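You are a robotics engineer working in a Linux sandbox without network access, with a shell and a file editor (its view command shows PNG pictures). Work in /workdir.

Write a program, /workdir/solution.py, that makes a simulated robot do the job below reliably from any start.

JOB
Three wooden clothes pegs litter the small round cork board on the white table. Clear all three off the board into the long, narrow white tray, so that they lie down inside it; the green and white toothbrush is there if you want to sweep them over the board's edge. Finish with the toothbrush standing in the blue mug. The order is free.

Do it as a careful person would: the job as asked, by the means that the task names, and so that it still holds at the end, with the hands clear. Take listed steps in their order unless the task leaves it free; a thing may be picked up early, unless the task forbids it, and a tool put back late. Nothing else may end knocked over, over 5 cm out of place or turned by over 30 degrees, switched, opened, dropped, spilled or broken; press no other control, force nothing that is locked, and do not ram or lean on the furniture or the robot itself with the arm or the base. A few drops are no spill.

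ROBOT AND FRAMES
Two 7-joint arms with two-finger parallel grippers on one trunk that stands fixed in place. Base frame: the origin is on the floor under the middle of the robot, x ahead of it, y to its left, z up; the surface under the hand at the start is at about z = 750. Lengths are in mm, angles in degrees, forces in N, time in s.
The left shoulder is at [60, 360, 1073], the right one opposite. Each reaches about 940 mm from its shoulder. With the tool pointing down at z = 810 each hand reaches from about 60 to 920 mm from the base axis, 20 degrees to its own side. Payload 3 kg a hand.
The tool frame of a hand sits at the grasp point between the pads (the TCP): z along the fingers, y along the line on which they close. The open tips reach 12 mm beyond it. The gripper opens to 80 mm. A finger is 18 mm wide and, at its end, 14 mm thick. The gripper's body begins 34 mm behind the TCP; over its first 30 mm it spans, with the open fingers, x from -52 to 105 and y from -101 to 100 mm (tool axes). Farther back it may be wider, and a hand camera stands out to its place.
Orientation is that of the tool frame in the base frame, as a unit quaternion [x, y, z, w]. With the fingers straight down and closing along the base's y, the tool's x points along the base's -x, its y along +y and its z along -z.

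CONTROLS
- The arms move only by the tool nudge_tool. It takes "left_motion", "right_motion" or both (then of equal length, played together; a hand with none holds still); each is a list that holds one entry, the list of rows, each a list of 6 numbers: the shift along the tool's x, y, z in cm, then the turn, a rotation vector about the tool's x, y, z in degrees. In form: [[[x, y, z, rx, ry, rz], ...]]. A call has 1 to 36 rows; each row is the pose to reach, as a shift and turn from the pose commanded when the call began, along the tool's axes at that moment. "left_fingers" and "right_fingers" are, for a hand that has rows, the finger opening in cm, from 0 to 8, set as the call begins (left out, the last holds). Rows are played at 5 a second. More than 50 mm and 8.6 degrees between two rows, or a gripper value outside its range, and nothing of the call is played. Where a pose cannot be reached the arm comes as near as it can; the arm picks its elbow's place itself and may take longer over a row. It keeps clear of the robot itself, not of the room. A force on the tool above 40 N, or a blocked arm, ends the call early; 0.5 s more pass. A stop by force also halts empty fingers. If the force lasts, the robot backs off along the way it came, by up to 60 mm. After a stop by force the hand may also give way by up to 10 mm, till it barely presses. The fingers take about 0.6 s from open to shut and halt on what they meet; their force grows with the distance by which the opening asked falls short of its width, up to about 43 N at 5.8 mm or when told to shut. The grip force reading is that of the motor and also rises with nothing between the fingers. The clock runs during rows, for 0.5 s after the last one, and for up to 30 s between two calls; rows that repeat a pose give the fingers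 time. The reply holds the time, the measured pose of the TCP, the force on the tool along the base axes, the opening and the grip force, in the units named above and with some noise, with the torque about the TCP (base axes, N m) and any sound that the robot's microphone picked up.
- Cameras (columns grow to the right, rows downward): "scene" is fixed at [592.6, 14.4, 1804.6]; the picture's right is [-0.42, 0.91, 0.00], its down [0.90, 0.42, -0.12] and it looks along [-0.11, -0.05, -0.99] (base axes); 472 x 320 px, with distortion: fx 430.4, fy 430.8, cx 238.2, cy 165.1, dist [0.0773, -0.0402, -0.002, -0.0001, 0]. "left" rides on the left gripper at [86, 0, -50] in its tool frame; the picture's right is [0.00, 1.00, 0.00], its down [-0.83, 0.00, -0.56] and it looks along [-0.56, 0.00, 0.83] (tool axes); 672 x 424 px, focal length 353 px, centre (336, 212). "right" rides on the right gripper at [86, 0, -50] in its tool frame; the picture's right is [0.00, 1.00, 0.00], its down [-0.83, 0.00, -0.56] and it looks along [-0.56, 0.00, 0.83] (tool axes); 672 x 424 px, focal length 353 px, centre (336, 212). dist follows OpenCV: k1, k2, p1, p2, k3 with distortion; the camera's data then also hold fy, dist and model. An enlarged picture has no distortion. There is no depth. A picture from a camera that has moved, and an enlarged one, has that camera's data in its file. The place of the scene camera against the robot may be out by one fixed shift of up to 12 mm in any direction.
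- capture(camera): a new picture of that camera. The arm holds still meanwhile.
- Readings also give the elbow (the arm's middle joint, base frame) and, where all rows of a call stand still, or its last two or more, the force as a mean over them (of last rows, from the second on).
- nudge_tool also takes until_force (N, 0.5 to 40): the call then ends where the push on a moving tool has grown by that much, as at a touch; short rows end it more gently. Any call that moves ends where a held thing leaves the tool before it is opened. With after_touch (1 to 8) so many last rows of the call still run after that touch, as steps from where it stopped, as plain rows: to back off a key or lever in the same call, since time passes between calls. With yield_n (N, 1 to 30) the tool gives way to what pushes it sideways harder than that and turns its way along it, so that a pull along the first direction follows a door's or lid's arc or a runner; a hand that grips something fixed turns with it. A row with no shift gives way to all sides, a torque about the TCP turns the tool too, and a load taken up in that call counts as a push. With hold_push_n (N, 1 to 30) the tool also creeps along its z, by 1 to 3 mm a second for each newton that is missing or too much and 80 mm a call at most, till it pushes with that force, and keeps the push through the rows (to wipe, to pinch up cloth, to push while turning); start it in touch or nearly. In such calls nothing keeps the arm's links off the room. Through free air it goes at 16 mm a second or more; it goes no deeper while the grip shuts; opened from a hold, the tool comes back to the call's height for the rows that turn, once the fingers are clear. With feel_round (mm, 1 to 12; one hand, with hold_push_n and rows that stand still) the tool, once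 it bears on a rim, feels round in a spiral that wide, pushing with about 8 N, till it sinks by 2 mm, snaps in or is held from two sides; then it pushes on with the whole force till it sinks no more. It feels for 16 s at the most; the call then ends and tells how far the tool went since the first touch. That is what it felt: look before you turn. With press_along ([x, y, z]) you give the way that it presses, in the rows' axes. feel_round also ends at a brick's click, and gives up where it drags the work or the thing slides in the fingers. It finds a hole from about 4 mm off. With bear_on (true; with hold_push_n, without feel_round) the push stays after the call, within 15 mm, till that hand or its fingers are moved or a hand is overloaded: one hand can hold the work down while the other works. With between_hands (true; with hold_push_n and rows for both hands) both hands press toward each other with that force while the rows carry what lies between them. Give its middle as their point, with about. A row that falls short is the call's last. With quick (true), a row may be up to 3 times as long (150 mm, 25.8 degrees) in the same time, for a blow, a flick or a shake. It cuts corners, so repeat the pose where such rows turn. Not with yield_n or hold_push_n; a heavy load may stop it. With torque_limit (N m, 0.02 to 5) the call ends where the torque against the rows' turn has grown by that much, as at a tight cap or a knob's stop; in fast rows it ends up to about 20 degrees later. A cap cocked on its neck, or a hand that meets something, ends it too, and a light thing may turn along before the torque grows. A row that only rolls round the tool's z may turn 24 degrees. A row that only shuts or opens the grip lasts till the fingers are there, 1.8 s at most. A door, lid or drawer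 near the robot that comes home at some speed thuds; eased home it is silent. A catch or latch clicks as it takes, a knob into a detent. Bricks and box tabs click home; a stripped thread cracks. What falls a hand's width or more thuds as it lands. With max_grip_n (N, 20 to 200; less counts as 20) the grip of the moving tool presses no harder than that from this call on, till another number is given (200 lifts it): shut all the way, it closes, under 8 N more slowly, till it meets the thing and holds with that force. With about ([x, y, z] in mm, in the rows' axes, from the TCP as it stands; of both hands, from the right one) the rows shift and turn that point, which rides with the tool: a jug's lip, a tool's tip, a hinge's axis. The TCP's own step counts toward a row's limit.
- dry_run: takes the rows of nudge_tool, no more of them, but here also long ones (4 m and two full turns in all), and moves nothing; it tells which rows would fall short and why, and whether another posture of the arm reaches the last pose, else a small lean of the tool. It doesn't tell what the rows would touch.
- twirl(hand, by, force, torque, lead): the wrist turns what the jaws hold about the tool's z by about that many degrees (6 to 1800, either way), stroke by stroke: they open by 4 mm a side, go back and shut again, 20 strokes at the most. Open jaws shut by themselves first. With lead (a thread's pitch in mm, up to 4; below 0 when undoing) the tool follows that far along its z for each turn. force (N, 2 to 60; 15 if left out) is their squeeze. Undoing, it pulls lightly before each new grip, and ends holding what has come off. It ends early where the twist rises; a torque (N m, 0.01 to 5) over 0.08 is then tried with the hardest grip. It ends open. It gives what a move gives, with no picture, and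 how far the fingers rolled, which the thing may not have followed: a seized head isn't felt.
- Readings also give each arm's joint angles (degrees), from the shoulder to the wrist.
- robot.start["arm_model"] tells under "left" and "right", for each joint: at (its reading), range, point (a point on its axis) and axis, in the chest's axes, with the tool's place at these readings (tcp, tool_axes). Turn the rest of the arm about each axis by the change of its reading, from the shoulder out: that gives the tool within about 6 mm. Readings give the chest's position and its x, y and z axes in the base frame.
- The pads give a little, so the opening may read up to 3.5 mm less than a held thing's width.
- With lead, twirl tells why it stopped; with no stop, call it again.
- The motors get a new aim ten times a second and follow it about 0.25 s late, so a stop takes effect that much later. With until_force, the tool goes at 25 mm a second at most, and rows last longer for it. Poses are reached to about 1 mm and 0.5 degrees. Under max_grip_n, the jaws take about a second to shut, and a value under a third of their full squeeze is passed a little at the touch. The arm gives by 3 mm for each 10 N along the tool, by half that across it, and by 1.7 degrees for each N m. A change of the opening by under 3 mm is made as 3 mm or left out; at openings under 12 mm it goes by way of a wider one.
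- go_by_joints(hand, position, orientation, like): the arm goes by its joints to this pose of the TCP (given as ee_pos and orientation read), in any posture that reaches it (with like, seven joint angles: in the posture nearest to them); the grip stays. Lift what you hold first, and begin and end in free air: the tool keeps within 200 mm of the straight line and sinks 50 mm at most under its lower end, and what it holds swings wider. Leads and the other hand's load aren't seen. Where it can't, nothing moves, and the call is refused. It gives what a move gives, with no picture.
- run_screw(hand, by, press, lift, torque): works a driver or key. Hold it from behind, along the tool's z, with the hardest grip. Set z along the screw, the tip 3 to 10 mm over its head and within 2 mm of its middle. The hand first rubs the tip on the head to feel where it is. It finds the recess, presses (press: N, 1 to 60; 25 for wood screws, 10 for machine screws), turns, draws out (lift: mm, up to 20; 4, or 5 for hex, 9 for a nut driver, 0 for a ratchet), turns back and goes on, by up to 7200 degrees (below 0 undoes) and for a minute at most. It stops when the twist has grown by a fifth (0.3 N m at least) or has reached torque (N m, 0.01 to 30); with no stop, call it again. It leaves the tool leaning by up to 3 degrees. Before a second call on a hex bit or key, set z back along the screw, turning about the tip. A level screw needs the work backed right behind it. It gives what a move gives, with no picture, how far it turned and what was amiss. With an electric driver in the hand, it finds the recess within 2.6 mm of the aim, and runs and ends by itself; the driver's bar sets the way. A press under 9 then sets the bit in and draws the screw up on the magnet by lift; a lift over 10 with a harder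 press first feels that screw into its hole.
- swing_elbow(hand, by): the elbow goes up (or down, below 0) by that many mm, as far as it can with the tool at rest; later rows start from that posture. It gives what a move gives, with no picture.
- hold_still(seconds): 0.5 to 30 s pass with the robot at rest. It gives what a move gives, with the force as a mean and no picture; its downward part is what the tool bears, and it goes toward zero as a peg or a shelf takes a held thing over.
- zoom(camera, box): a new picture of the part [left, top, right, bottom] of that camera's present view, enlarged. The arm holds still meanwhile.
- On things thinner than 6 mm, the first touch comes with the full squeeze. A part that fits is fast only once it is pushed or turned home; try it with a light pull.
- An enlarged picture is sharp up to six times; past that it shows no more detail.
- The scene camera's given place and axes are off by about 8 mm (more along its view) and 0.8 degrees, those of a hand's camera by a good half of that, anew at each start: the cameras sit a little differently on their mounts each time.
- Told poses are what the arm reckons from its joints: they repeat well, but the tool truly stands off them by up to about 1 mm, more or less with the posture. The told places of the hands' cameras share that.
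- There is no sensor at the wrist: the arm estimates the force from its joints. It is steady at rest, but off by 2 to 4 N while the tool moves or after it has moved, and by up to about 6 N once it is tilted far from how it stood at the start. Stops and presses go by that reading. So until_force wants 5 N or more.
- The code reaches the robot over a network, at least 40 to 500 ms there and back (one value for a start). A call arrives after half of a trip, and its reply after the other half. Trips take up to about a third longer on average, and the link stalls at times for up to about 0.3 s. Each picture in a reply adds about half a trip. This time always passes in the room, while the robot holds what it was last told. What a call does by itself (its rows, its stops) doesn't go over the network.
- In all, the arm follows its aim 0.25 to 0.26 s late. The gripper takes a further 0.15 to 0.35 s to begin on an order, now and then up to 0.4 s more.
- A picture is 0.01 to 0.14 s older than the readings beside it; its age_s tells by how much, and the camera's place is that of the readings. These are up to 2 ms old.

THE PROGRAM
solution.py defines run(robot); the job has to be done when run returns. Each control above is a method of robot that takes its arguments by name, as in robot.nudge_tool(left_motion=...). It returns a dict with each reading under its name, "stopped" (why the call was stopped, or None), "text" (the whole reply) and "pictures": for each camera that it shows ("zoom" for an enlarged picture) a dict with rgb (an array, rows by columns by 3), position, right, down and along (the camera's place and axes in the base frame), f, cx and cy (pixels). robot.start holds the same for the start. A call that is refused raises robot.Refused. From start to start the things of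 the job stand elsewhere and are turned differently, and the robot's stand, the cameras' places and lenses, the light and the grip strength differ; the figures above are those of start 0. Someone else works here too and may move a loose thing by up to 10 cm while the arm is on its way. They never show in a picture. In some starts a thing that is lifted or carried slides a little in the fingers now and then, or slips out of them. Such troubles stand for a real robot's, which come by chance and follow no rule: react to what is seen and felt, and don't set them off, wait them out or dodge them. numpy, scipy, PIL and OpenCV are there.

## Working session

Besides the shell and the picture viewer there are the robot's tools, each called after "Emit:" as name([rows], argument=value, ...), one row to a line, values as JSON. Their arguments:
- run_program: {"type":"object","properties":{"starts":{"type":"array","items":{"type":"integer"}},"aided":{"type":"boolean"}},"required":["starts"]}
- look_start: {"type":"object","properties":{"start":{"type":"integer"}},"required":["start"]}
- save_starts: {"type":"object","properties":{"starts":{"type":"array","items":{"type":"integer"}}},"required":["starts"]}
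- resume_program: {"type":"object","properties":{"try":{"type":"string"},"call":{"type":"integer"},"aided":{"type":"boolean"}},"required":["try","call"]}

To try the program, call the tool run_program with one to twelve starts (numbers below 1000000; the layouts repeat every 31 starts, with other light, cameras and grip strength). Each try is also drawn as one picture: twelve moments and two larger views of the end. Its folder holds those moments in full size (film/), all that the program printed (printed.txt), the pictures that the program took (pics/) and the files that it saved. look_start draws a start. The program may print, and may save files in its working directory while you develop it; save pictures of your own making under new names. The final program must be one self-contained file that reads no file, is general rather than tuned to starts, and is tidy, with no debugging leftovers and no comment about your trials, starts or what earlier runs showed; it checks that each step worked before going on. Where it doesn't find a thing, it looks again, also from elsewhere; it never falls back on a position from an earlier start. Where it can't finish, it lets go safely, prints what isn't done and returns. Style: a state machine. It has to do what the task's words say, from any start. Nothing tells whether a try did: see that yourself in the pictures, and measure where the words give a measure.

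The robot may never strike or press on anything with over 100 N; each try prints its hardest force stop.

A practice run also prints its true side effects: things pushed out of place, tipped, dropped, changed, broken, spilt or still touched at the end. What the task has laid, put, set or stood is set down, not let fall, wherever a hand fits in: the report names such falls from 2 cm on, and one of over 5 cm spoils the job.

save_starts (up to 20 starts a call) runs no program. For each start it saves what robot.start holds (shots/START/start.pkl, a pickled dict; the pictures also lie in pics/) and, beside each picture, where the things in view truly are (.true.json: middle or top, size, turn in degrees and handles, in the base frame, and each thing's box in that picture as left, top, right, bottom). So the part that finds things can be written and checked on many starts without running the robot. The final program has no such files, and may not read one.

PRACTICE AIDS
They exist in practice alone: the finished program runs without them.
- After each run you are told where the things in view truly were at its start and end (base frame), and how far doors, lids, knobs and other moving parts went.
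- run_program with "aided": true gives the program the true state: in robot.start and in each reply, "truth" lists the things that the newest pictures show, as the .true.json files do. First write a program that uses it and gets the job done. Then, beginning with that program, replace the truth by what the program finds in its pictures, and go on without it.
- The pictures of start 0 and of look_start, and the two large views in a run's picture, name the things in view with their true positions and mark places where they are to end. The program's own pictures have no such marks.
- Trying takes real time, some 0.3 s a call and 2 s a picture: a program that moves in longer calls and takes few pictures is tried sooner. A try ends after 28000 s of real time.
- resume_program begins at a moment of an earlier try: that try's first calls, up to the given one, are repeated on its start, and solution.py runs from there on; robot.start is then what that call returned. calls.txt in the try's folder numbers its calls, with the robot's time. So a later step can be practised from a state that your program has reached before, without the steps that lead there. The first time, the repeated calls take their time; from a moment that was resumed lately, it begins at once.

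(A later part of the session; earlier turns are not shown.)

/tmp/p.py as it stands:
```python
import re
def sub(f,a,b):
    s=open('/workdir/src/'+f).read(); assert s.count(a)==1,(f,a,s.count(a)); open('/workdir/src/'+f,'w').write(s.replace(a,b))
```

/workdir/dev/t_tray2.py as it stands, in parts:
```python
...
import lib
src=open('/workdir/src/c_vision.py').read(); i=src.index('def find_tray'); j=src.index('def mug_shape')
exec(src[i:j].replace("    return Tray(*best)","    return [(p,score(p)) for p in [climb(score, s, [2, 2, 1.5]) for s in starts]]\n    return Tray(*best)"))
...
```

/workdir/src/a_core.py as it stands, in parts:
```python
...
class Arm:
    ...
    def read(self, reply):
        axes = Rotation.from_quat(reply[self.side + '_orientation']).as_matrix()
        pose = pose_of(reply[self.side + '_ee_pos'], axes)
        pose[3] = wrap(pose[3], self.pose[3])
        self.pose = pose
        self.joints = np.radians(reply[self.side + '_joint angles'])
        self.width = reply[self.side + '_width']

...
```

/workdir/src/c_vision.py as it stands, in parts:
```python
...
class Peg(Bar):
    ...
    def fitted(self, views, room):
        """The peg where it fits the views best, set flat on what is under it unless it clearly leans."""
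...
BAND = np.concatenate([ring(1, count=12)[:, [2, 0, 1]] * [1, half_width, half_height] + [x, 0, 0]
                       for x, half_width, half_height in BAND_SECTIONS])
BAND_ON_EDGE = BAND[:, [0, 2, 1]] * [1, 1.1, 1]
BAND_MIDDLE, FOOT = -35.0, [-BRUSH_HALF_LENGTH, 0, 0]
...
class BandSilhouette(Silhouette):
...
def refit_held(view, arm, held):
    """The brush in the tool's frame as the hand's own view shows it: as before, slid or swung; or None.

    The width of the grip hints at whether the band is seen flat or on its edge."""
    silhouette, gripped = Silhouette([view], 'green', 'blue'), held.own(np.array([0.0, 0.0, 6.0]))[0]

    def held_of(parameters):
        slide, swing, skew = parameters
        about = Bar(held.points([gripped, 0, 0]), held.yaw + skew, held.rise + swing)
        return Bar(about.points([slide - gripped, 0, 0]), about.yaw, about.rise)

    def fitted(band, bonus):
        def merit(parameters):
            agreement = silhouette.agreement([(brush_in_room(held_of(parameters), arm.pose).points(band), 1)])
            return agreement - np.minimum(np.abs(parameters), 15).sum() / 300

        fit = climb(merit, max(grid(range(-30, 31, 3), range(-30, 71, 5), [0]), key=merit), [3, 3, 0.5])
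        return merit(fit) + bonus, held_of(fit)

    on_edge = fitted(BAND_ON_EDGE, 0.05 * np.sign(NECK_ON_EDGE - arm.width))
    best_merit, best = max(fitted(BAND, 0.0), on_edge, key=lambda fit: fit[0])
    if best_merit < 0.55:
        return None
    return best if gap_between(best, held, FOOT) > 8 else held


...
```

```bash
cd /workdir && cat > /tmp/e7.py <<'EOF'
exec(open('/tmp/p.py').read())
sub('c_vision.py','BAND_ON_EDGE = BAND[:, [0, 2, 1]] * [1, 1.1, 1]','BAND_ON_EDGE = BAND[:, [0, 2, 1]]')
sub('c_vision.py','fitted(BAND_ON_EDGE, 0.05','fitted(BAND_ON_EDGE * [1, 1.1, 1], 0.05')
EOF
python /tmp/e7.py && cat src/c_vision.py
```

```text
# ---------------------------------------------------------------- fitting shapes to pictures

def climb(score, start, strides):
    """The parameters near start at which score is highest."""
    best = np.array(start, float)
    for scale in (1.0, 0.3):
        simplex = best + np.r_[np.zeros((1, len(best))), np.diag(strides) * scale]
        options = dict(initial_simplex=simplex, maxfev=40 * len(best), xatol=0.1, fatol=np.inf)
        best = minimize(lambda p: -score(p), best, method='Nelder-Mead', options=options).x
    return best


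def sheet(half_x, half_y, cell):
    """A two-way array of points on the plane z = 0, about the origin."""
    xs, ys = (cell * np.arange(-round(half / cell), round(half / cell) + 1) for half in (half_x, half_y))
    return grid(xs, ys, [0]).reshape(len(xs), len(ys), 3)


def ring(radius, z=0.0, count=24):
    return radius * heading(np.arange(count) * 360 / count) + [0, 0, z]


def merged(maps):
    """The mean of these maps where they are known, and zero where none is."""
    return np.nansum(maps, 0) / np.maximum(np.isfinite(maps).sum(0), 1)


def table_map(views, colour, z, cell=4.0):
    """Points all over the table at the level z, and how much of that colour the views show there."""
    points = sheet(400, 720, cell) + [620, 0, z]
    return points, merged([view.at(colour, points) for view in views])


def peaks(scores, apart, count):
    """The indices of the highest local maxima of a map that are above zero."""
    found = np.argwhere((scores == ndimage.maximum_filter(scores, apart)) & (scores > 1e-3))
    kept = []
    for index in found[np.argsort(-scores[tuple(found.T)])]:
        if len(kept) < count and all(np.abs(index - other).max() > apart / 2 for other in kept):
            kept.append(index)
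    return [tuple(index) for index in kept]


def blobs(views, colour, z, radius, count):
    """The places on the level z that look most like a patch of that colour and radius."""
    points, amount = table_map(views, colour, z)
    spread = radius / 4 / 1.5
    scores = ndimage.gaussian_filter(amount, spread) - ndimage.gaussian_filter(amount, 2 * spread)
    return [points[index] for index in peaks(scores, int(radius / 2) | 1, count)]


class BrightLines:
    """How thin bright lines on one level, such as the rims of white and clear things, stand out."""
    CELL = 1.5

    def __init__(self, views, middle, half_x, half_y):
        self.points = sheet(half_x, half_y, self.CELL) + middle
        whites = (view.at('white', self.points) for view in views)
        lines = merged([np.clip(white - cv2.GaussianBlur(white, (7, 7), 1.6), -0.05, 0.05) for white in whites])
        lines = ndimage.gaussian_filter(lines, 0.8)
        self.lines = (lines / (np.sqrt(ndimage.gaussian_filter(lines ** 2, 10)) + 0.001)).astype(np.float32)

    def match(self, outline):
        """The mean brightness along this outline where it is highest, and the x and y of its origin there."""
        cells = np.rint(outline[:, :2] / self.CELL).astype(int)
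        reach = np.abs(cells).max()
        stencil = np.zeros((2 * reach + 1,) * 2, np.float32)
        np.add.at(stencil, tuple(cells.T + reach), 1 / len(cells))
        scores = cv2.matchTemplate(self.lines, stencil, cv2.TM_CCORR)
        row, column = np.unravel_index(scores.argmax(), scores.shape)
        return scores.max(), *self.points[row + reach, column + reach, :2]


class Silhouette:
    """Fits a shape to one colour in some views.

    A shape is a list of (points, value): convex parts that are painted in (1) or cut out (0).
    Things of the colour hidden_by may cover it."""

    def __init__(self, views, colour, hidden_by):
        self.views = views
        self.known = [np.nan_to_num(1 - getattr(view, hidden_by)) * np.isfinite(getattr(view, colour))
                      for view in views]
        self.votes = [np.nan_to_num(2 * getattr(view, colour) - 1) * known for view, known in zip(views, self.known)]

    def painted(self, shape, border=0):
        """For each view that has the shape in sight: its votes, what is known and the shape, cropped alike."""
        for view, votes, known in zip(self.views, self.votes, self.known):
            if (shape[0][0].mean(0) - view.position) @ view.axes[:, 2] < 20:
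                continue
            parts = [view.pixels(points) for points, _ in shape]
            corners = np.concatenate(parts)
            left, top = np.maximum(corners.min(0) - border, 0).astype(int)
            right, bottom = np.minimum(corners.max(0) + border + 2, votes.shape[::-1]).astype(int)
            if right > left and bottom > top:
                canvas = np.zeros((bottom - top, right - left), np.uint8)
                for pixels, (_, value) in zip(parts, shape):
                    view.paint(canvas, pixels - [left, top], value)
                yield votes[top:bottom, left:right], known[top:bottom, left:right], canvas

    def score(self, shape):
        return sum(float((votes * canvas).sum()) for votes, _, canvas in self.painted(shape))

    def fit(self, shape_of, start, strides):
        return climb(lambda parameters: self.score(shape_of(parameters)), start, strides)

    def agreement(self, shape):
        """The overlap of shape and colour over their union, in the two views where it is best."""
        shares = []
        for votes, known, canvas in self.painted(shape, 8):
            colour, around = (votes + known) / 2, cv2.dilate(canvas, np.ones((17, 17))) - canvas
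            area = (known * canvas).sum()
            if area > 120:
                shares.append((colour * canvas).sum() / (area + (colour * around).sum()))
        return np.mean(sorted(shares)[-2:]) if shares else 0.0

    def best(self, shape_of, starts, strides, least):
        """The best of the fits from these starts, or None if none agrees well enough."""
        fits = [self.fit(shape_of, start, strides) for start in starts]
        fits = [fit for fit in fits if self.agreement(shape_of(fit)) > least]
        return max(fits, key=lambda fit: self.score(shape_of(fit)), default=None)


# ---------------------------------------------------------------- the board, the tray and the mug

BOARD_SHAPE = np.r_[ring(BOARD_RADIUS, -1), ring(BOARD_RADIUS, -5)]
MUG_SHAPE = [(np.r_[ring(35, 754), ring(MUG_RADIUS, 844)], 1),
             (grid([38, 62], [-5, 5], [824, 834]), 1), (grid([62, 72], [-5, 5], [785, 824]), 1),
             (grid([38, 62], [-5, 5], [771, 784]), 1), (ring(38.5, MUG_RIM + 1), 0)]


def find_board(views):
    """The middle of the board's top, which is on the tray's rim or on the table; or None."""
    silhouette, found, least = Silhouette(views, 'orange', 'blue'), None, 0.63
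    for z in (BOARD_TOP, TABLE + BOARD_TOP - TRAY_RIM):
        starts = [spot[:2] for spot in blobs(views, 'orange', z, BOARD_RADIUS, 1)]
        fit = silhouette.best(lambda p: [(BOARD_SHAPE + [*p, z], 1)], starts, [4, 4], least)
        if fit is not None:
            found = np.r_[fit, z]
            least = silhouette.agreement([(BOARD_SHAPE + found, 1)]) + 0.06
    return found


def tray_outline():
    """Points on the middle of the tray's rim, and the inward direction at each."""
    xs = np.linspace(-104, 104, 53)
    ys = np.linspace(Tray.bow(TRAY_HALF_LENGTH) + 5, TRAY_HALF_WIDTH - 5, 14)
    ends = grid([-TRAY_HALF_LENGTH, TRAY_HALF_LENGTH], ys)
    points = np.r_[grid(xs, [TRAY_HALF_WIDTH]), np.c_[xs, Tray.bow(xs)], ends]
    inward = np.r_[np.full(53, -90), 90 + np.degrees(np.arctan(np.gradient(Tray.bow(xs), xs))), np.repeat([0, 180], 14)]
    return np.c_[points, np.full(len(points), TRAY_RIM)], heading(inward)


def find_tray(views, board, guess, least):
    """The tray, at the guess or anywhere near the board, if its rim stands out at least that much; or None."""
    points, inward = tray_outline()
    lines = points + np.array([0, 3.5, -3.5])[:, None, None] * inward

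    def score(parameters):
        at, ridges = Tray(*parameters).points(lines), []
        for view in views:
            rim, inside, outside = view.at('white', at)
            ridges.append(np.clip(rim - inside, -0.15, 0.15) + np.clip(rim - outside, -0.15, 0.15))
        return merged(ridges).mean() / 0.3

    bright = BrightLines(views, [*board[:2], TRAY_RIM], 290, 290)
    options = np.array([(*bright.match(Tray(0, 0, yaw).points(points)), yaw) for yaw in np.arange(0, 360, 2.0)])
    starts = [options[i, 1:] for i, in peaks(options[:, 0], 9, 8)]
    if guess is not None:
        starts.append([*guess.centre[:2], guess.yaw])
    best = max((climb(score, start, [2, 2, 1.5]) for start in starts), key=score, default=None)
    return Tray(*best) if best is not None and score(best) > least else None


def mug_shape(parameters):
    frame = Bar([*parameters[:2], 0], parameters[2])
    return [(frame.points(points), value) for points, value in MUG_SHAPE]


def find_mug(views, guess=None):
    """The mug, at the guess or anywhere else; or None."""
    silhouette = Silhouette(views, 'blue', 'green')
    starts = [max(([*spot[:2] + shift[:2], yaw] for shift in ring(15, count=4) for yaw in range(0, 360, 30)),
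                  key=lambda start: silhouette.score(mug_shape(start)))
              for spot in blobs(views, 'blue', 795, MUG_RADIUS, 2)]
    if guess is not None:
        starts.append([*guess.centre[:2], guess.handle_yaw])
    for _ in range(2):
        fit = silhouette.best(mug_shape, starts, [8, 8, 15], 0.3)
        if fit is None:
            return None
        starts = [max(([*fit[:2], fit[2] + turn] for turn in range(0, 360, 15)),
                      key=lambda start: silhouette.score(mug_shape(start)))]
    return Mug(np.r_[fit[:2], 0], fit[2]) if silhouette.agreement(mug_shape(fit)) > 0.5 else None


def shows_mug(view, mug):
    """Whether one close view still has the mug at its place."""
    silhouette = Silhouette([view], 'blue', 'green')
    fit = silhouette.best(lambda p: mug_shape([*p, mug.handle_yaw]), [mug.centre[:2]], [6, 6], 0.7)
    return fit is not None and np.linalg.norm(fit - mug.centre[:2]) < 14


# ---------------------------------------------------------------- the pegs

PEG_FACE = sheet(39, 8, 1.0)


def peg_patterns():
    """How wood-coloured a peg's top is with its spring up, and with a wooden back up."""
    fine = sheet(39, 8, 0.25)
    x, y = fine[..., 0], fine[..., 1]
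    spring_up = np.where((np.abs(x) < 36) & (np.abs(y) < 6.2), 0.0, -0.6)
    spring_up[np.abs(y) < np.interp(x, [-36, -8, 7, 11.3, 15.5], [4.6, 0.5, 0.3, 2.5, 0.3])] = -0.6
    spring_up[(np.abs(x - 7) < 8) & (np.abs(y - 2.3 - 0.28 * x) < 0.6)] = -1.2
    spring_up[np.hypot(x + 1.8, y) < 2.8] = -1.4
    back_up = np.where((np.abs(x) < 36) & (np.abs(y) < 5), 0.0, -0.6)
    back_up[(np.abs(x - 15) < 0.6) & (np.abs(y) < 5)] = -1.2
    return [ndimage.gaussian_filter(p, 3)[::4, ::4].astype(np.float32) for p in (spring_up, back_up)]


class Peg(Bar):
    """A peg that lies with its spring up (side 0) or with a wooden back up (side 1)."""
    PATTERNS, TOPS = peg_patterns(), (PEG_SIZE[2] / 2, PEG_SIZE[1] / 2)

    def __init__(self, side, centre, yaw, rise=0.0):
        super().__init__(centre, yaw, rise)
        self.side = side

    def likeness(self, views):
        """How much the views show this peg: its pattern, in wood that is smooth unlike the cork."""
        points, pattern, scores = self.points(PEG_FACE + [0, 0, self.TOPS[self.side]]), self.PATTERNS[self.side], []
        for view in views:
            wood, light = view.at('wood', points), view.at('light', points)
            seen = np.isfinite(wood)
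            if seen.mean() > 0.6:
                a, b = wood[seen] - wood[seen].mean(), pattern[seen] - pattern[seen].mean()
                plain = seen[2:] & seen[:-2] & (pattern[2:] > -0.1) & (pattern[:-2] > -0.1)
                roughness = np.abs(light[2:] - light[:-2])[plain].mean()
                scores.append(a @ b / np.sqrt((a @ a) * (b @ b) + 1e-6) - 2 * roughness)
        return np.mean(scores) if scores else -1.0

    def slid(self, views, z):
        """The peg slid and turned, at the height z, to where it fits the views best."""
        def peg_of(p):
            return Peg(self.side, [*p[:2], z], p[2], self.rise)
        return peg_of(climb(lambda p: peg_of(p).likeness(views), [*self.centre[:2], self.yaw], [1.5, 1.5, 2]))

    def fitted(self, views, room):
        """The peg where it fits the views best, set flat on what is under it unless it clearly leans."""
        def peg_of(p):
            return Peg(self.side, p[:3], *p[3:])
        peg = peg_of(climb(lambda p: peg_of(p).likeness(views), [*self.centre, self.yaw, 0], [1.5, 1.5, 3, 2, 6]))
        z = room.level_under(peg.centre) + self.TOPS[self.side]
        if peg.centre[2] - z > 3 or (abs(peg.rise) > 9 and peg.centre[2] > z):
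            return peg
        return Peg(self.side, peg.centre, peg.yaw).slid(views, z)

    def covered(self, views, others):
        """The share of its top that these other pegs already account for."""
        corners, shares = [[-36, -6, 5], [36, -6, 5], [36, 6, 5], [-36, 6, 5]], []
        for view in views:
            own, *rest = (view.pixels(peg.points(corners)).astype(np.float32) for peg in (self, *others))
            shares.append(sum(cv2.intersectConvexConvex(own, top)[0] for top in rest) / (cv2.contourArea(own) + 1))
        return np.mean(shares)


def peg_sightings(view):
    """Where one view may show pegs: (the pixel of the middle of its top, yaw, side up)."""
    _, _, boxes, _ = cv2.connectedComponentsWithStats((view.orange > 0.5).astype(np.uint8))
    found = []
    for left, top, width, height, area in boxes[1:]:
        corners = view.on_level(grid([left, left + width], [top, top + height]), TRAY_RIM)
        middle = corners.mean(0)
        reach = np.linalg.norm(corners - middle, axis=1).max()
        if area < 150 or not 20 < reach < 200:
            continue
        patch = sheet(reach + 20, reach + 20, 1.0)
        for yaw in np.arange(0, 180, 4.0):
            points = Bar(middle, yaw).points(patch)
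            wood = np.nan_to_num(view.at('wood', points), nan=np.nanmin(view.wood))
            wooden = cv2.blur(np.nan_to_num(view.at('orange', points)), (9, 61))[39:-39, 8:-8] > 0.6
            for side, turn in product((0, 1), (0, 180)) if wooden.any() else ():
                match = cv2.matchTemplate(wood, np.rot90(Peg.PATTERNS[side], turn // 90), cv2.TM_CCOEFF_NORMED)
                found += [(match[i, j], view.pixels(points[i + 39, j + 8]), yaw + turn, side)
                          for i, j in peaks(match * wooden * (match > 0.3), 9, 3)]
    return [sighting[1:] for sighting in sorted(found, key=lambda s: -s[0])[:60]]


def find_pegs(views, room):
    """The pegs that these views show, flat or leaning."""
    options = []
    for view in views:
        for pixel, yaw, side in peg_sightings(view):
            on_ray = [Peg(side, view.on_level(pixel, z) - [0, 0, Peg.TOPS[side]], yaw) for z in range(760, 800, 3)]
            options.append(max(((peg.likeness(views), peg) for peg in on_ray), key=lambda o: o[0]))
    pegs, tries = [], 0
    for _, peg in sorted(options, key=lambda o: -o[0]):
        if len(pegs) < PEG_COUNT and tries < 12 and peg.covered(views, pegs) < 0.35:
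            peg, tries = peg.fitted(views, room), tries + 1
            if peg.likeness(views) > 0.35 and peg.covered(views, pegs) < 0.35:
                pegs.append(peg)
    return pegs


def refit_peg(view, peg):
    """The peg, corrected by one closer view, or None if it is no longer there."""
    seen = peg.slid([view], peg.centre[2])
    still = np.linalg.norm(seen.centre - peg.centre) < 5 and abs(seen.yaw - peg.yaw) < 6
    if not still or seen.likeness([view]) < 0.25:
        return None
    return Peg(peg.side, (seen.centre + peg.centre) / 2, (seen.yaw + peg.yaw) / 2, peg.rise)


# ---------------------------------------------------------------- the toothbrush

# The green band of the handle, in the brush's frame, whose x runs from the handle to the head.
BAND_SECTIONS = ((-69.5, 6.6, 4.4), (-45, 7, 4.5), (-25, 6.7, 4.4), (0, 5.1, 3.7))
BAND = np.concatenate([ring(1, count=12)[:, [2, 0, 1]] * [1, half_width, half_height] + [x, 0, 0]
                       for x, half_width, half_height in BAND_SECTIONS])
BAND_ON_EDGE = BAND[:, [0, 2, 1]]
BAND_MIDDLE, FOOT = -35.0, [-BRUSH_HALF_LENGTH, 0, 0]
NECK_ON_EDGE = 6.7  # a grip on the neck that is narrower than this holds the brush on its edge


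class BandSilhouette(Silhouette):
    """Fits the band, flat or on its edge; the shape that it takes is the brush."""

    def __init__(self, views):
        super().__init__(views, 'green', 'blue')

    @staticmethod
    def either_way(measure, brush):
        flat, on_edge = brush.points(BAND), brush.points(BAND_ON_EDGE + [0, 0, 2.5])
        return max(measure([(flat, 1)]), 0.9 * measure([(on_edge, 1)]))

    def score(self, brush):
        return self.either_way(super().score, brush)

    def agreement(self, brush):
        return self.either_way(super().agreement, brush)


def brush_balls(brush):
    return np.c_[brush.points(grid(np.linspace(-88, 88, 15), [0], [0])), np.full(15, 7.0)]


def brush_at(band_middle, yaw, rise=0.0):
    return Bar(Bar(band_middle, yaw, rise).points([-BAND_MIDDLE, 0, 0]), yaw, rise)


def past_sprayer(views, room):
    """These views without the spray bottle, whose trigger and label are as green as the band."""
    parts = [Bar([s.x, s.y, 0], s.yaw).points(part) for s in room.sprayers for part in SPRAYER_HULL]
    return [view.without(parts) for view in views]


def band_sightings(views):
    """Where the band may be: green streaks, at the heights that all views bear out best."""
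    heights, found = grid(*[np.arange(BRUSH_AXIS, 930, 6)] * 2), []
    for view in views:
        _, labels, boxes, middles = cv2.connectedComponentsWithStats((view.green > 0.5).astype(np.uint8))
        for label in np.flatnonzero(boxes[1:, 4] > 60) + 1:
            spread = np.argwhere(labels == label)[:, ::-1] - middles[label]
            along = np.linalg.eigh(spread.T @ spread)[1][:, 1]
            a, b = (view.on_level(middles[label] + along * end(spread @ along), z[:, None])
                    for end, z in zip((min, max), heights.T))
            line = np.linspace(a, b, 9, axis=1)[:, 1:-1]
            length = np.linalg.norm(b - a, axis=1)
            score = sum(np.nan_to_num(other.at('green', line) - 0.3).mean(1) for other in views)
            score -= (heights.mean(1) - TABLE) / 1000 + np.abs(length - 70) / np.where(length > 70, 20, 150)
            i = score.argmax()
            direction = (b[i] - a[i]) / length[i]
            found.append((score[i], (a[i] + b[i]) / 2, bearing(direction), np.degrees(np.arcsin(direction[2]))))
    kept = []
    for _, *sighting in sorted(found, key=lambda s: -s[0]):
        if len(kept) < 3 and all(np.linalg.norm(sighting[0] - other[0]) > 25 for other in kept):
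            kept.append(sighting)
    return kept


def neck_contrast(views, brush):
    """From -1 to 1: how much brighter than its surroundings the place of the neck is."""
    axis, ridges = brush.points(grid(np.linspace(32, 64, 12), [0], [0])), []
    for view in views:
        aside = np.cross(brush.axes[:, 0], brush.centre - view.position)
        lines = axis + np.array([0, 6.5, -6.5])[:, None, None] * aside / np.linalg.norm(aside)
        neck, one_side, other_side = view.at('light', lines)
        ridges.append(np.clip((neck - np.maximum(one_side, other_side)) / 0.12, -1, 1))
    return merged(ridges).mean()


def could_rest(room, brush):
    """Whether the brush lies on the table outside the tray, or else has something to lean on."""
    spheres = brush_balls(brush)
    if distance_to(room.bystanders, spheres).min() < -35:
        return False
    if brush.centre[2] == BRUSH_AXIS:
        return room.tray is None or room.tray.depth(spheres[:, :3]).max() < 8
    supports = [solid for solid in room.solids(brush=False) if solid.top > TABLE]
    return TABLE - 12 < spheres[:, 2].min() < MUG_RIM + 15 and distance_to(supports, spheres).min() < 7


def find_brush(views, room):
    """The toothbrush, lying, leaning or standing; or None."""
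    views = past_sprayer(views, room)
    silhouette, starts, options = BandSilhouette(views), band_sightings(views), []
    if room.brush is not None:
        starts.append((room.brush.points([BAND_MIDDLE, 0, 0]), room.brush.yaw, room.brush.rise))
    for (middle, yaw, rise), flip in product(starts, (1, -1)):
        start = [*middle, yaw + 90 * (1 - flip), rise * flip]
        fit = silhouette.fit(lambda p: brush_at(p[:3], *p[3:]), start, [5, 5, 5, 4, 6])
        options.append((brush_at(fit[:3], *fit[3:]), 0.0))
        z = BRUSH_ON_RIM if abs(middle[2] - BRUSH_ON_RIM) < 25 else BRUSH_AXIS
        fit = silhouette.fit(lambda p: brush_at([*p[:2], z], p[2]), [*middle[:2], start[3]], [5, 5, 4])
        options.append((brush_at([*fit[:2], z], fit[2]), 0.1))
    best, best_merit = None, 0.0
    for brush, bonus in options:
        agreement = silhouette.agreement(brush)
        merit = agreement + 0.3 * neck_contrast(views, brush) + bonus
        if agreement > 0.5 and merit > best_merit and could_rest(room, brush):
            best, best_merit = brush, merit
    return best


def stands_in_mug(views, room, brush):
    """Whether the brush, as found in these views, rises out of the mug; or else whether its band is seen inside."""
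    if brush is not None and abs(brush.rise) > 25:
        at_rim = brush.points([(MUG_RIM - 25 - brush.centre[2]) / brush.axes[2, 0], 0, 0])
        if np.linalg.norm((at_rim - room.mug.centre)[:2]) < MUG_RADIUS:
            return True
    elif brush is not None and brush.centre[2] > MUG_RIM - 10:
        return False
    points = sheet(MUG_RADIUS, MUG_RADIUS, 1.0)
    opening, points = np.linalg.norm(points, axis=-1) < MUG_RADIUS - 6, points + room.mug.centre + [0, 0, MUG_RIM]
    return any(np.nansum(view.at('green', points)[opening]) > 50 for view in past_sprayer(views, room))


def refit_brush(view, room, brush):
    """The brush, corrected sideways if one closer view has its band in sight; or None if it is no longer there."""
    def brush_of(parameters):
        return brush_at(brush.points([BAND_MIDDLE, parameters[0], 0]), brush.yaw + parameters[1], brush.rise)

    views = past_sprayer([view], room)
    if np.isnan(views[0].at('green', brush.points(sheet(-BAND_MIDDLE, 4, 2.0) + [BAND_MIDDLE, 0, 0]))).mean() > 0.7:
        return brush
    fit = BandSilhouette(views).best(brush_of, [[0, 0]], [2, 2], 0.6)
    return brush_of(fit) if fit is not None and np.abs(fit).max() < 7 else None


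def brush_in_room(held, pose):
    along = tool_axes(pose) @ held.axes[:, 0]
    return Bar(placed(held.centre[None], pose)[0], bearing(along), np.degrees(np.arcsin(along[2])))


def refit_held(view, arm, held):
    """The brush in the tool's frame as the hand's own view shows it: as before, slid or swung; or None.

    The width of the grip hints at whether the band is seen flat or on its edge."""
    silhouette, gripped = Silhouette([view], 'green', 'blue'), held.own(np.array([0.0, 0.0, 6.0]))[0]

    def held_of(parameters):
        slide, swing, skew = parameters
        about = Bar(held.points([gripped, 0, 0]), held.yaw + skew, held.rise + swing)
        return Bar(about.points([slide - gripped, 0, 0]), about.yaw, about.rise)

    def fitted(band, bonus):
        def merit(parameters):
            agreement = silhouette.agreement([(brush_in_room(held_of(parameters), arm.pose).points(band), 1)])
            return agreement - np.minimum(np.abs(parameters), 15).sum() / 300

        fit = climb(merit, max(grid(range(-30, 31, 3), range(-30, 71, 5), [0]), key=merit), [3, 3, 0.5])
        return merit(fit) + bonus, held_of(fit)

    on_edge = fitted(BAND_ON_EDGE * [1, 1.1, 1], 0.05 * np.sign(NECK_ON_EDGE - arm.width))
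    best_merit, best = max(fitted(BAND, 0.0), on_edge, key=lambda fit: fit[0])
    if best_merit < 0.55:
        return None
    return best if gap_between(best, held, FOOT) > 8 else held


# ---------------------------------------------------------------- what else stands on the table

# The spray bottle's green collar, its white head, and its green trigger and nozzle.
SPRAYER_SHAPE = [(np.r_[ring(16, 955), ring(16, 972)] + [3, 0, 0], 1), (grid([-36, 55], [-13, 13], [988, 1018]), 0),
                 (np.r_[grid([-42, -36], [-6, 6], [952]), grid([-44, -28], [-6, 6], [992])], 1),
                 (grid([-55, -39], [-9, 9], [998, 1018]), 1)]
SPRAYER_HULL = [np.r_[ring(1) * [54, 34, 0] + [0, 0, TABLE], ring(1) * [54, 34, 0] + [0, 0, 870], ring(26, 975)],
                grid(np.linspace(-62, 46, 7), [-20, 20], [945, 985, 1024])]
JUG_RADIUS, JUG_RIM = 58.5, 894.0


def find_sprayer(views):
    """The spray bottle's body and head, from its green parts."""
    def shape(parameters):
        frame = Bar([*parameters[:2], 0], parameters[2])
        return [(frame.points(points), value) for points, value in SPRAYER_SHAPE]

    silhouette = Silhouette(views, 'green', 'blue')
    starts = [max(([*(nozzle + 47 * heading(yaw))[:2], yaw] for yaw in range(0, 360, 10)),
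                  key=lambda start: silhouette.score(shape(start)))
              for nozzle in blobs(views, 'green', 1008, 12, 8)]
    starts = sorted(starts, key=lambda start: -silhouette.score(shape(start)))[:2]
    fit = silhouette.best(shape, starts, [4, 4, 10], 0.4)
    return None if fit is None else [Solid(*fit, 21, 0, 33, 0, 945), Solid(*fit, 40, 0, 24, 935, 1028)]


def find_jug(views):
    """The clear jug, from the bright line of its rim and spout."""
    bright, angles = BrightLines(views, [600, 0, JUG_RIM], 350, 720), np.arange(-180, 180, 2.0)
    radii = JUG_RADIUS + 11.5 * ramp(-np.abs(angles), -33, 0) ** 1.6
    brightness, x, y = max(bright.match(heading(angles + yaw) * radii[:, None]) for yaw in range(0, 360, 15))
    body = Solid(x, y, 0, 0, 0, JUG_RADIUS + 3.5, 0, JUG_RIM)
    brim = Solid(x, y, 0, 0, 0, JUG_RADIUS + 16, JUG_RIM - 25, JUG_RIM + 9)
    return [body, brim] if brightness > 0.75 else None


def find_dispenser(views):
    """The water dispenser and its taps, from the red and the blue tap."""
    for hot, cold in product(blobs(views, 'red', 948, 20, 2), blobs(views, 'blue', 948, 20, 8)):
        if abs(np.linalg.norm(hot - cold) - 103) < 12 and abs(bearing(hot - cold) - 90) < 20:
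            x, y, _ = (hot + cold) / 2
            return [Solid(x + 155, y, 0, 146, 141, 12, 0, 1145), Solid(x + 5, y, 0, 15, 65, 20, 890, 1040)]
    return None


def table_bounds(views):
    """The x of the table's front edge, and the wall that the table meets beyond the right shoulder."""
    points = sheet(250, 450, 2.0) + [420, -400, TABLE]
    xs, ys = points[:, 0, 0], points[0, :, 1]
    lights = [view.at('light', points) for view in views]
    rises = merged([np.clip(light[4:] - light[:-4], -0.3, 0.3) for light in lights])
    front = xs[2:-2][rises[:, ys > -450].mean(1).argmax()]
    grooves = merged([np.clip(light[:, 10:] + light[:, :-10] - 2 * light[:, 5:-5], -0.3, 0.3) for light in lights])
    wall = ys[5:-5][grooves[xs > front][:, ys[5:-5] < -500].mean(0).argmax()]
    return front, Solid(600, wall - 500, 0, 2000, 500, 0, 0, 3000)
```

```bash
cd /workdir && cat src/d_plan.py
```

```text
# ---------------------------------------------------------------- choosing grasps and places

# How a peg is held: the tool's place and axes in the peg's frame, the opening before the grasp,
# the width gripped, and how far the fingers slide along the peg from beyond its end.
Hold = namedtuple('Hold', 'kind at axes opening width slide cost')
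PegPlan = namedtuple('PegPlan', 'peg hold hover entry grasp lifted over down fall')
BrushPlan = namedtuple('BrushPlan', 'opening hover grasp drawn lifted')
StandPlan = namedtuple('StandPlan', 'above down back')
RELEASE_GAP, BRUSH_RELEASE = 6.0, 26.0


def lowest_point(axes, opening):
    return (finger_points(opening) @ axes[2]).min()


def pinch_point(pitch):
    """The middle of the part of the pads that meets a thin, lying thing."""
    return np.array([-np.clip(pitch / 5, -6, 6), 0.0, 9.0])


def awkwardness(arm, pose):
    roll = abs(pose[3] - arm.easy_yaw(pose))
    return (roll / 90) ** 2 + max(roll - 140, 0) / 2


def peg_holds():
    """All ways to hold a peg: by its two ends, across it, or across one end coming from beyond it."""
    ways = [(90, 0, WIDE_OPEN, PEG_SIZE[0], 0, 0.0)]
    ways += [(0, at, 20.0, PEG_SIZE[1], 0, 8 + abs(at) / 30) for at in (0, -12, 12, -24, 24, -33, 33)]
    ways += [(0, at, 20.0, PEG_SIZE[1], np.sign(at) * 17, 14.0) for at in (-33, 33)]
    for (yaw, at, opening, width, slide, cost), flip, pitch in product(ways, (0, 180), (0, 15, -15, 28)):
        axes = turned(yaw + flip, pitch) @ DOWN
        position = [at, 0, 0] - axes @ pinch_point(pitch)
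        position[2] = 2 - PEG_SIZE[2] / 2 - lowest_point(axes, opening)
        yield Hold((yaw, at, slide, pitch), position, axes, opening, width, slide, cost + abs(pitch) / 6)


def peg_grasp(arm, relief, peg, hold):
    """The poses at which the fingers come down and shut, or None if they would find no room."""
    grasp = arm.unwound(pose_of(peg.points(hold.at), peg.axes @ hold.axes))
    entry = grasp + np.r_[hold.slide * peg.axes[:, 0], 0, 0, 0]
    fingers = finger_points(hold.opening)
    lift = 1 + max(relief.lift(placed(fingers, entry)),
                   relief.lift(placed(np.r_[fingers, finger_points(hold.width)], grasp), pegs=not hold.slide))
    if lift > 3 or max(abs(grasp[4]), abs(grasp[5])) > 50:
        return None
    return entry + UP * max(lift, 0), grasp + UP * max(lift, 0)


def peg_places(room, relief, hold, piled):
    """Where a peg so held can be laid flat in the tray, the best first: (tool pose, height over the floor, cost).

    With piled it may lie on the other pegs."""
    tray = room.tray
    x, y, skew, flip = grid(np.arange(-66, 67, 4), np.arange(-24, 25), (0, -2, 2, -4, 4, -8, 8, -15, 15), (0, 180)).T
    spots = np.c_[tray.points(np.c_[x, y, np.full(len(x), TRAY_FLOOR + PEG_SIZE[2] / 2)]), tray.yaw + skew + flip]
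    cost = 0.4 * (24 - y) + 0.2 * np.abs(skew) + 0.03 * np.abs(x)

    def at_spots(points):
        return points @ np.swapaxes(turned(spots[:, 3]), 1, 2) + spots[:, None, :3]

    underside = grid(np.linspace(-36, 36, 11), [-6.2, 0, 6.2], [-PEG_SIZE[2] / 2])
    laid = at_spots(underside)
    free = (relief.lift(laid, pegs=not piled) < 0.5) & (tray.depth(laid).min(1) > 0)
    spots, cost = spots[free], cost[free]
    if not free.any():
        return np.zeros((0, 6)), cost, cost
    fingers = np.r_[finger_points(hold.width), finger_points(hold.width + RELEASE_GAP)] @ hold.axes.T + hold.at
    fall = np.maximum(relief.lift(at_spots(np.r_[fingers - [0, 0, 0.5], underside])), 0)
    poses = np.c_[at_spots(hold.at[None])[:, 0], np.tile(pose_of(hold.at, hold.axes)[3:], (len(spots), 1))]
    poses[:, 2] += fall
    poses[:, 3] += spots[:, 3]
    order = [i for i in np.argsort(cost + fall) if fall[i] < 19]
    return poses[order], fall[order], (cost + fall)[order]


def plan_peg(room, arm, pegs, fumbles, piled):
    """How this arm best takes one of these pegs and lays it in the tray, or None.

    fumbles counts how often each kind of hold has just failed."""
    options = []
    for rank, peg in enumerate(pegs):
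        relief, tray_relief = (Relief(room.without(peg), thing.centre) for thing in (peg, room.tray))
        for hold in peg_holds():
            poses = peg_grasp(arm, relief, peg, hold)
            if poses and room.clearance(arm, poses[1], Leg(poses[1], hold.opening, True)) > ROOM_TO_WORK:
                cost = hold.cost + 3 * fumbles[hold.kind] ** 2 + 0.1 * rank + awkwardness(arm, poses[1])
                options.append((cost, peg, hold, *poses, tray_relief))
    best, best_cost = None, np.inf
    for cost, peg, hold, entry, grasp, relief in sorted(options, key=lambda o: o[0])[:24]:
        if cost >= best_cost - (best.fall if best and best.fall < 10 else 0) - 1e-6:
            break
        downs, falls, costs = (a[:600] for a in peg_places(room, relief, hold, piled))
        if not len(downs):
            continue
        released = hold.width + RELEASE_GAP
        downs[:, 3] = wrap(downs[:, 3], arm.easy_yaw(downs))
        gaps = room.clearance(arm, downs, Leg(None, released, True))
        usable = np.array([i for i in np.argsort(costs + np.maximum(10 - gaps, 0)) if gaps[i] > ROOM_TO_WORK], int)
        turns = np.abs(downs[usable, 3] - grasp[3])
        for group in (usable[turns < 90], usable[turns >= 90]):
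            if not len(group) or cost + falls[group[0]] >= best_cost:
                continue
            down, fall = downs[group[0]], falls[group[0]]
            height = relief.all.max() + 6 + PEG_SIZE[2] / 2 + hold.at[2]
            over, lifted = down + UP * (height - down[2]), grasp + UP * max(height - grasp[2], 10)
            plan = PegPlan(peg, hold, entry + UP * 55, entry, grasp, lifted, over, down, fall)
            legs = [Leg(plan.hover, hold.opening), Leg(entry, hold.opening, True), Leg(grasp, hold.opening, True),
                    Leg(lifted, hold.width, True), Leg(over, hold.width), Leg(down, released, True)]
            if room.without(peg).feasible(arm, legs):
                best, best_cost = plan, cost + fall
                break
    return best


def held_brush(brush, pose):
    """The brush in the frame of a tool at this pose."""
    axes = tool_axes(pose)
    along = brush.axes[:, 0] @ axes
    return Bar((brush.centre - pose[:3]) @ axes, bearing(along), np.degrees(np.arcsin(along[2])))


def slides_freely(solids, brush, moved):
    """Whether the lying brush gets to that other place without a part of it coming close to something."""
    gaps = distance_to(solids, np.linspace(brush_balls(brush), brush_balls(moved), 8))
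    return (gaps > np.minimum(gaps[0], 6) - 0.5).all()


def way_from_under(room, solids, brush):
    """The level shift that draws the brush from under the board's overhang, as far as there is room."""
    spheres = brush_balls(brush)
    low = spheres[spheres[:, 2] < TRAY_RIM - 5, :3]
    if room.board is not None and len(low):
        for spare, length, yaw in product((11, 4), range(0, 100, 8), range(0, 360, 20)):
            shift = length * heading(yaw)
            if (np.linalg.norm((low + shift - room.board)[:, :2], axis=1).min() > BOARD_RADIUS + spare
                    and slides_freely(solids, brush, Bar(brush.centre + shift, brush.yaw, brush.rise))):
                return shift
    return np.zeros(3)


def brush_grasps(room, arm, brush, ways):
    """Grasps of the lying brush that leave the hand room, the best first: (BrushPlan, brush in hand).

    ways lists (place along the brush, pitch, twist against the brush, shift aside, cost). Shutting
    fingers swing and slide the brush in line with themselves."""
    relief, solids, options = Relief(room, brush.centre), room.solids(brush=False)[1:], []
    for (along, pitch, twist, aside, cost), (spare, tightness) in product(ways, ((12, 0), (4, 1.5))):
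        skew = np.radians(wrap(2 * twist) / 2)
        opening = 2 * (abs(aside) + 9 * abs(np.tan(skew)) + 7 / np.cos(skew) + spare)
        axes = turned(brush.yaw + twist, pitch) @ DOWN
        spot = brush.points([along, 0, 0])
        position = spot + axes @ ([0, aside, 0] - pinch_point(pitch))
        position[2] = max(spot[2] - 9, TABLE + 1) - lowest_point(axes, opening)
        grasp = arm.unwound(pose_of(position, axes))
        lift = relief.lift(placed(np.r_[finger_points(opening), finger_points(10)], grasp))
        grasp[2] += max(lift + 1, 0)
        if opening > WIDE_OPEN or grasp[2] + lowest_point(axes, opening) > max(spot[2] - 2, TABLE + 2):
            continue
        lined_up = Bar([0, 0, 0], brush.yaw + np.degrees(skew), brush.rise)
        lined_up.centre = spot + aside * axes[:, 1] - along * lined_up.axes[:, 0]
        stays_on_table = lined_up.centre[0] > min(brush.centre[0] - 1, room.table_front + 30)
        if stays_on_table and slides_freely(solids, brush, lined_up):
            gap = room.clearance(arm, grasp, Leg(grasp, opening, True))
            if gap > ROOM_TO_WORK:
                options.append((cost + tightness + awkwardness(arm, grasp) + max(0, 7 - gap), opening, grasp, lined_up))
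    for _, opening, grasp, lined_up in sorted(options, key=lambda o: o[0]):
        drawn = grasp + np.r_[way_from_under(room, solids, lined_up), 0, 0, 0]
        yield BrushPlan(opening, grasp + UP * 60, grasp, drawn, drawn + UP * 25), held_brush(lined_up, grasp)


def pick_legs(plan):
    return [Leg(plan.hover, plan.opening), Leg(plan.grasp, plan.opening, True),
            Leg(plan.drawn, 10.0, True), Leg(plan.lifted, 10.0, True)]


def stand_plans(room, arm, held):
    """Ways to stand the held brush in the mug, handle down and leaning towards the rim, the best first."""
    foot, options = held.points(FOOT), []
    for yaw, lean in product(np.arange(0, 360, 15.0), (20, 14, 26)):
        down = np.array([*room.mug.centre[:2], MUG_FLOOR, yaw, lean - held.rise - 90, 0])
        reach = MUG_RADIUS - 12 - (MUG_RIM - MUG_FLOOR) * np.tan(np.radians(lean))
        down[:3] += reach * heading(yaw) - tool_axes(down) @ foot
        down = arm.unwound(down)
        gap = room.clearance(arm, down, Leg(down, BRUSH_RELEASE, True))
        if gap > ROOM_TO_WORK:
            above = down + UP * (MUG_RIM - MUG_FLOOR + 20)
            back = down + np.r_[-70 * tool_axes(down)[:, 2], 0, 0, 0]
            facing = abs(wrap(yaw - bearing(down - np.r_[arm.shoulder, 0, 0, 0])))
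            cost = abs(facing - 55) / 40 + awkwardness(arm, down) + abs(lean - 20) / 6 + max(0, 8 - gap)
            options.append((cost, StandPlan(above, down, back)))
    return [plan for _, plan in sorted(options, key=lambda o: o[0])]


def stand_legs(plan, held):
    return [Leg(plan.above, 10.0, False, brush_balls(held)),
            Leg(plan.down, BRUSH_RELEASE, True), Leg(plan.back, BRUSH_RELEASE, True)]


def plan_stand(room, arm, held, before=()):
    """The best way for this arm to stand the held brush in the mug after these legs, or None."""
    plans = stand_plans(room, arm, held)[:30]
    return next((plan for plan in plans if room.feasible(arm, [*before, *stand_legs(plan, held)])), None)


def plan_brush(room, arm, brush):
    """A grasp by the neck after which this arm can stand the brush in the mug, or None."""
    ways = [(along, pitch, 0, 0, abs(along - 25) / 8 + abs(pitch - 28) / 4) for along in (25, 38) for pitch in (28, 18)]
    for plan, held in brush_grasps(room, arm, brush, ways):
        if room.feasible(arm, pick_legs(plan)) and plan_stand(room, arm, held, pick_legs(plan)):
            return plan, held
    return None


def open_spots(room, away_from):
    """Free places on the table for the brush to lie, its handle towards the robot, the best first."""
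    solids, spots = room.solids()[1:], []
    brush_and_hand = np.r_[grid([-95, -50, 0, 50, 95], [0], [0]), grid([30, 100], [-70, 70], [70]), [[170, 0, 190]]]
    for inside, y, yaw in product(range(15, 140, 30), range(-240, 241, 40), (0, -30, 30, -60, 60)):
        x = room.table_front + inside + BRUSH_HALF_LENGTH * heading(yaw)[0]
        spot = Bar([x, y, BRUSH_AXIS], yaw)
        around = spot.points(brush_and_hand)
        gap = distance_to(solids, np.c_[around, np.zeros(len(around))]).min()
        if gap > 30 and (np.linalg.norm(spot.centre - away_from.centre) > 35 or abs(wrap(yaw - away_from.yaw)) > 35):
            spots.append((max(0, 80 - gap) / 8 + abs(yaw) / 25 + np.hypot(x - 450, y) / 60, spot))
    return [spot for _, spot in sorted(spots, key=lambda s: s[0])[:8]]


def plan_lay(room, arm, held, spots, before=()):
    """The pose that lays the held brush down level at one of these spots after these legs, or None."""
    along = held.axes[:, 0]
    pitch = np.degrees(np.arctan(along[2] / along[0]))
    for spot in spots:
        down = np.array([0, 0, 0, spot.yaw + (180 if along[0] > 0 else 0), pitch, 0.0])
        down[:3] = spot.centre - placed(held.centre[None], down)[0]
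        down[2] = max(down[2], TABLE + 1 - lowest_point(tool_axes(down), 40.0))
        down = arm.unwound(down)
        if room.feasible(arm, [*before, Leg(down + UP * 30, 10.0, False, brush_balls(held)), Leg(down, 40.0, True)]):
            return down
    return None


def plan_shift(room, arm, brush):
    """A grasp anywhere on the brush after which this arm can lay it in the open, or None."""
    spots = open_spots(room, brush)
    stances = [(-12, 0, 0), *product((20, 40), (0, -25, 25, -50, 50), [0]), *product([47], (0, -58, 58), [0]),
               *product([0], (0, -25, 25, -50, 50), (0, -20, 20))]
    places = (-10, 20, -40, 45, -65, 72, -83, 86)
    ways = [(along, pitch, twist + flip, aside,
             abs(along + 10) / 25 + abs(pitch) / 12 + abs(twist) / 6 + abs(aside) / 5)
            for along, (pitch, twist, aside), flip in product(places, stances, (0, 180))]
    tried = []
    for plan, held in brush_grasps(room, arm, brush, ways):
        new = all((np.abs(plan.grasp - grasp) > [10, 10, 10, 5, 5, 5]).any() for grasp in tried)
        if new and len(tried) < 40 and arm.reaches(plan.grasp):
            tried.append(plan.grasp)
            if room.feasible(arm, pick_legs(plan)) and plan_lay(room, arm, held, spots, pick_legs(plan)) is not None:
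                return plan, held
    return None


def swung(brush, along, turn):
    """The lying brush after a sideways push at that place along it has turned it by that angle."""
    pivot = along - np.sign(along) * np.hypot(along, BRUSH_HALF_LENGTH)
    return Bar(brush.points([pivot, 0, 0]) - pivot * heading(brush.yaw + turn), brush.yaw + turn)


def beside(brush, along, side, axes, spare):
    """The pose with these axes at which shut fingertips, just over the table, push the brush to that side."""
    fingers, push = finger_points(0.0) @ axes.T, side * brush.axes[:, 1]
    tips = fingers[fingers[:, 2] < fingers[:, 2].min() + 14]
    x, y, _ = brush.points([along, 0, 0]) - ((tips @ push).max() + spare) * push
    return pose_of([x, y, TABLE + 2 - tips[:, 2].min()], axes)


def plan_swing(room, arm, brush):
    """A push that swings one end of a hemmed-in brush into the open, or None."""
    relief, solids, options = Relief(room, brush.centre), room.solids(brush=False)[1:], []

    def openness(lying):
        return np.minimum(distance_to(solids, brush_balls(lying)), 130).mean() - lying.centre[0] / 3

    for along, turn in product((-80, -55, 55, 80), (-50, 50, -30, 30)):
        moved = swung(brush, along, turn)
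        gain = openness(moved) - openness(brush)
        if gain < 0 or moved.centre[0] < room.table_front + 30 or not slides_freely(solids, brush, moved):
            continue
        for twist, pitch in product(range(0, 360, 30), (0, -22, 25, 40, 50)):
            axes, side = turned(brush.yaw + twist, pitch) @ DOWN, np.sign(along * turn)
            start = arm.unwound(beside(brush, along, side, axes, 12))
            end = np.r_[beside(moved, along, side, axes, 5)[:3], start[3:]]
            if (room.clearance(arm, start, Leg(start, 0.0, True)) > ROOM_TO_WORK
                    and relief.lift(placed(finger_points(0.0), np.linspace(start, end, 20))).max() < 0):
                overhang = max(0, -side * brush.axes[:, 1] @ axes[:, 2])  # such fingers may wedge on the brush
                cost = abs(pitch) / 20 + 4 * overhang + awkwardness(arm, start) - gain / 10
                options.append((cost, BrushPlan(0.0, start + UP * 60, start, end, end + UP * 45), moved))
    for _, plan, moved in sorted(options, key=lambda o: o[0])[:60]:
        if room.feasible(arm, pick_legs(plan)):
            return plan, held_brush(moved, plan.drawn)
    return None
```

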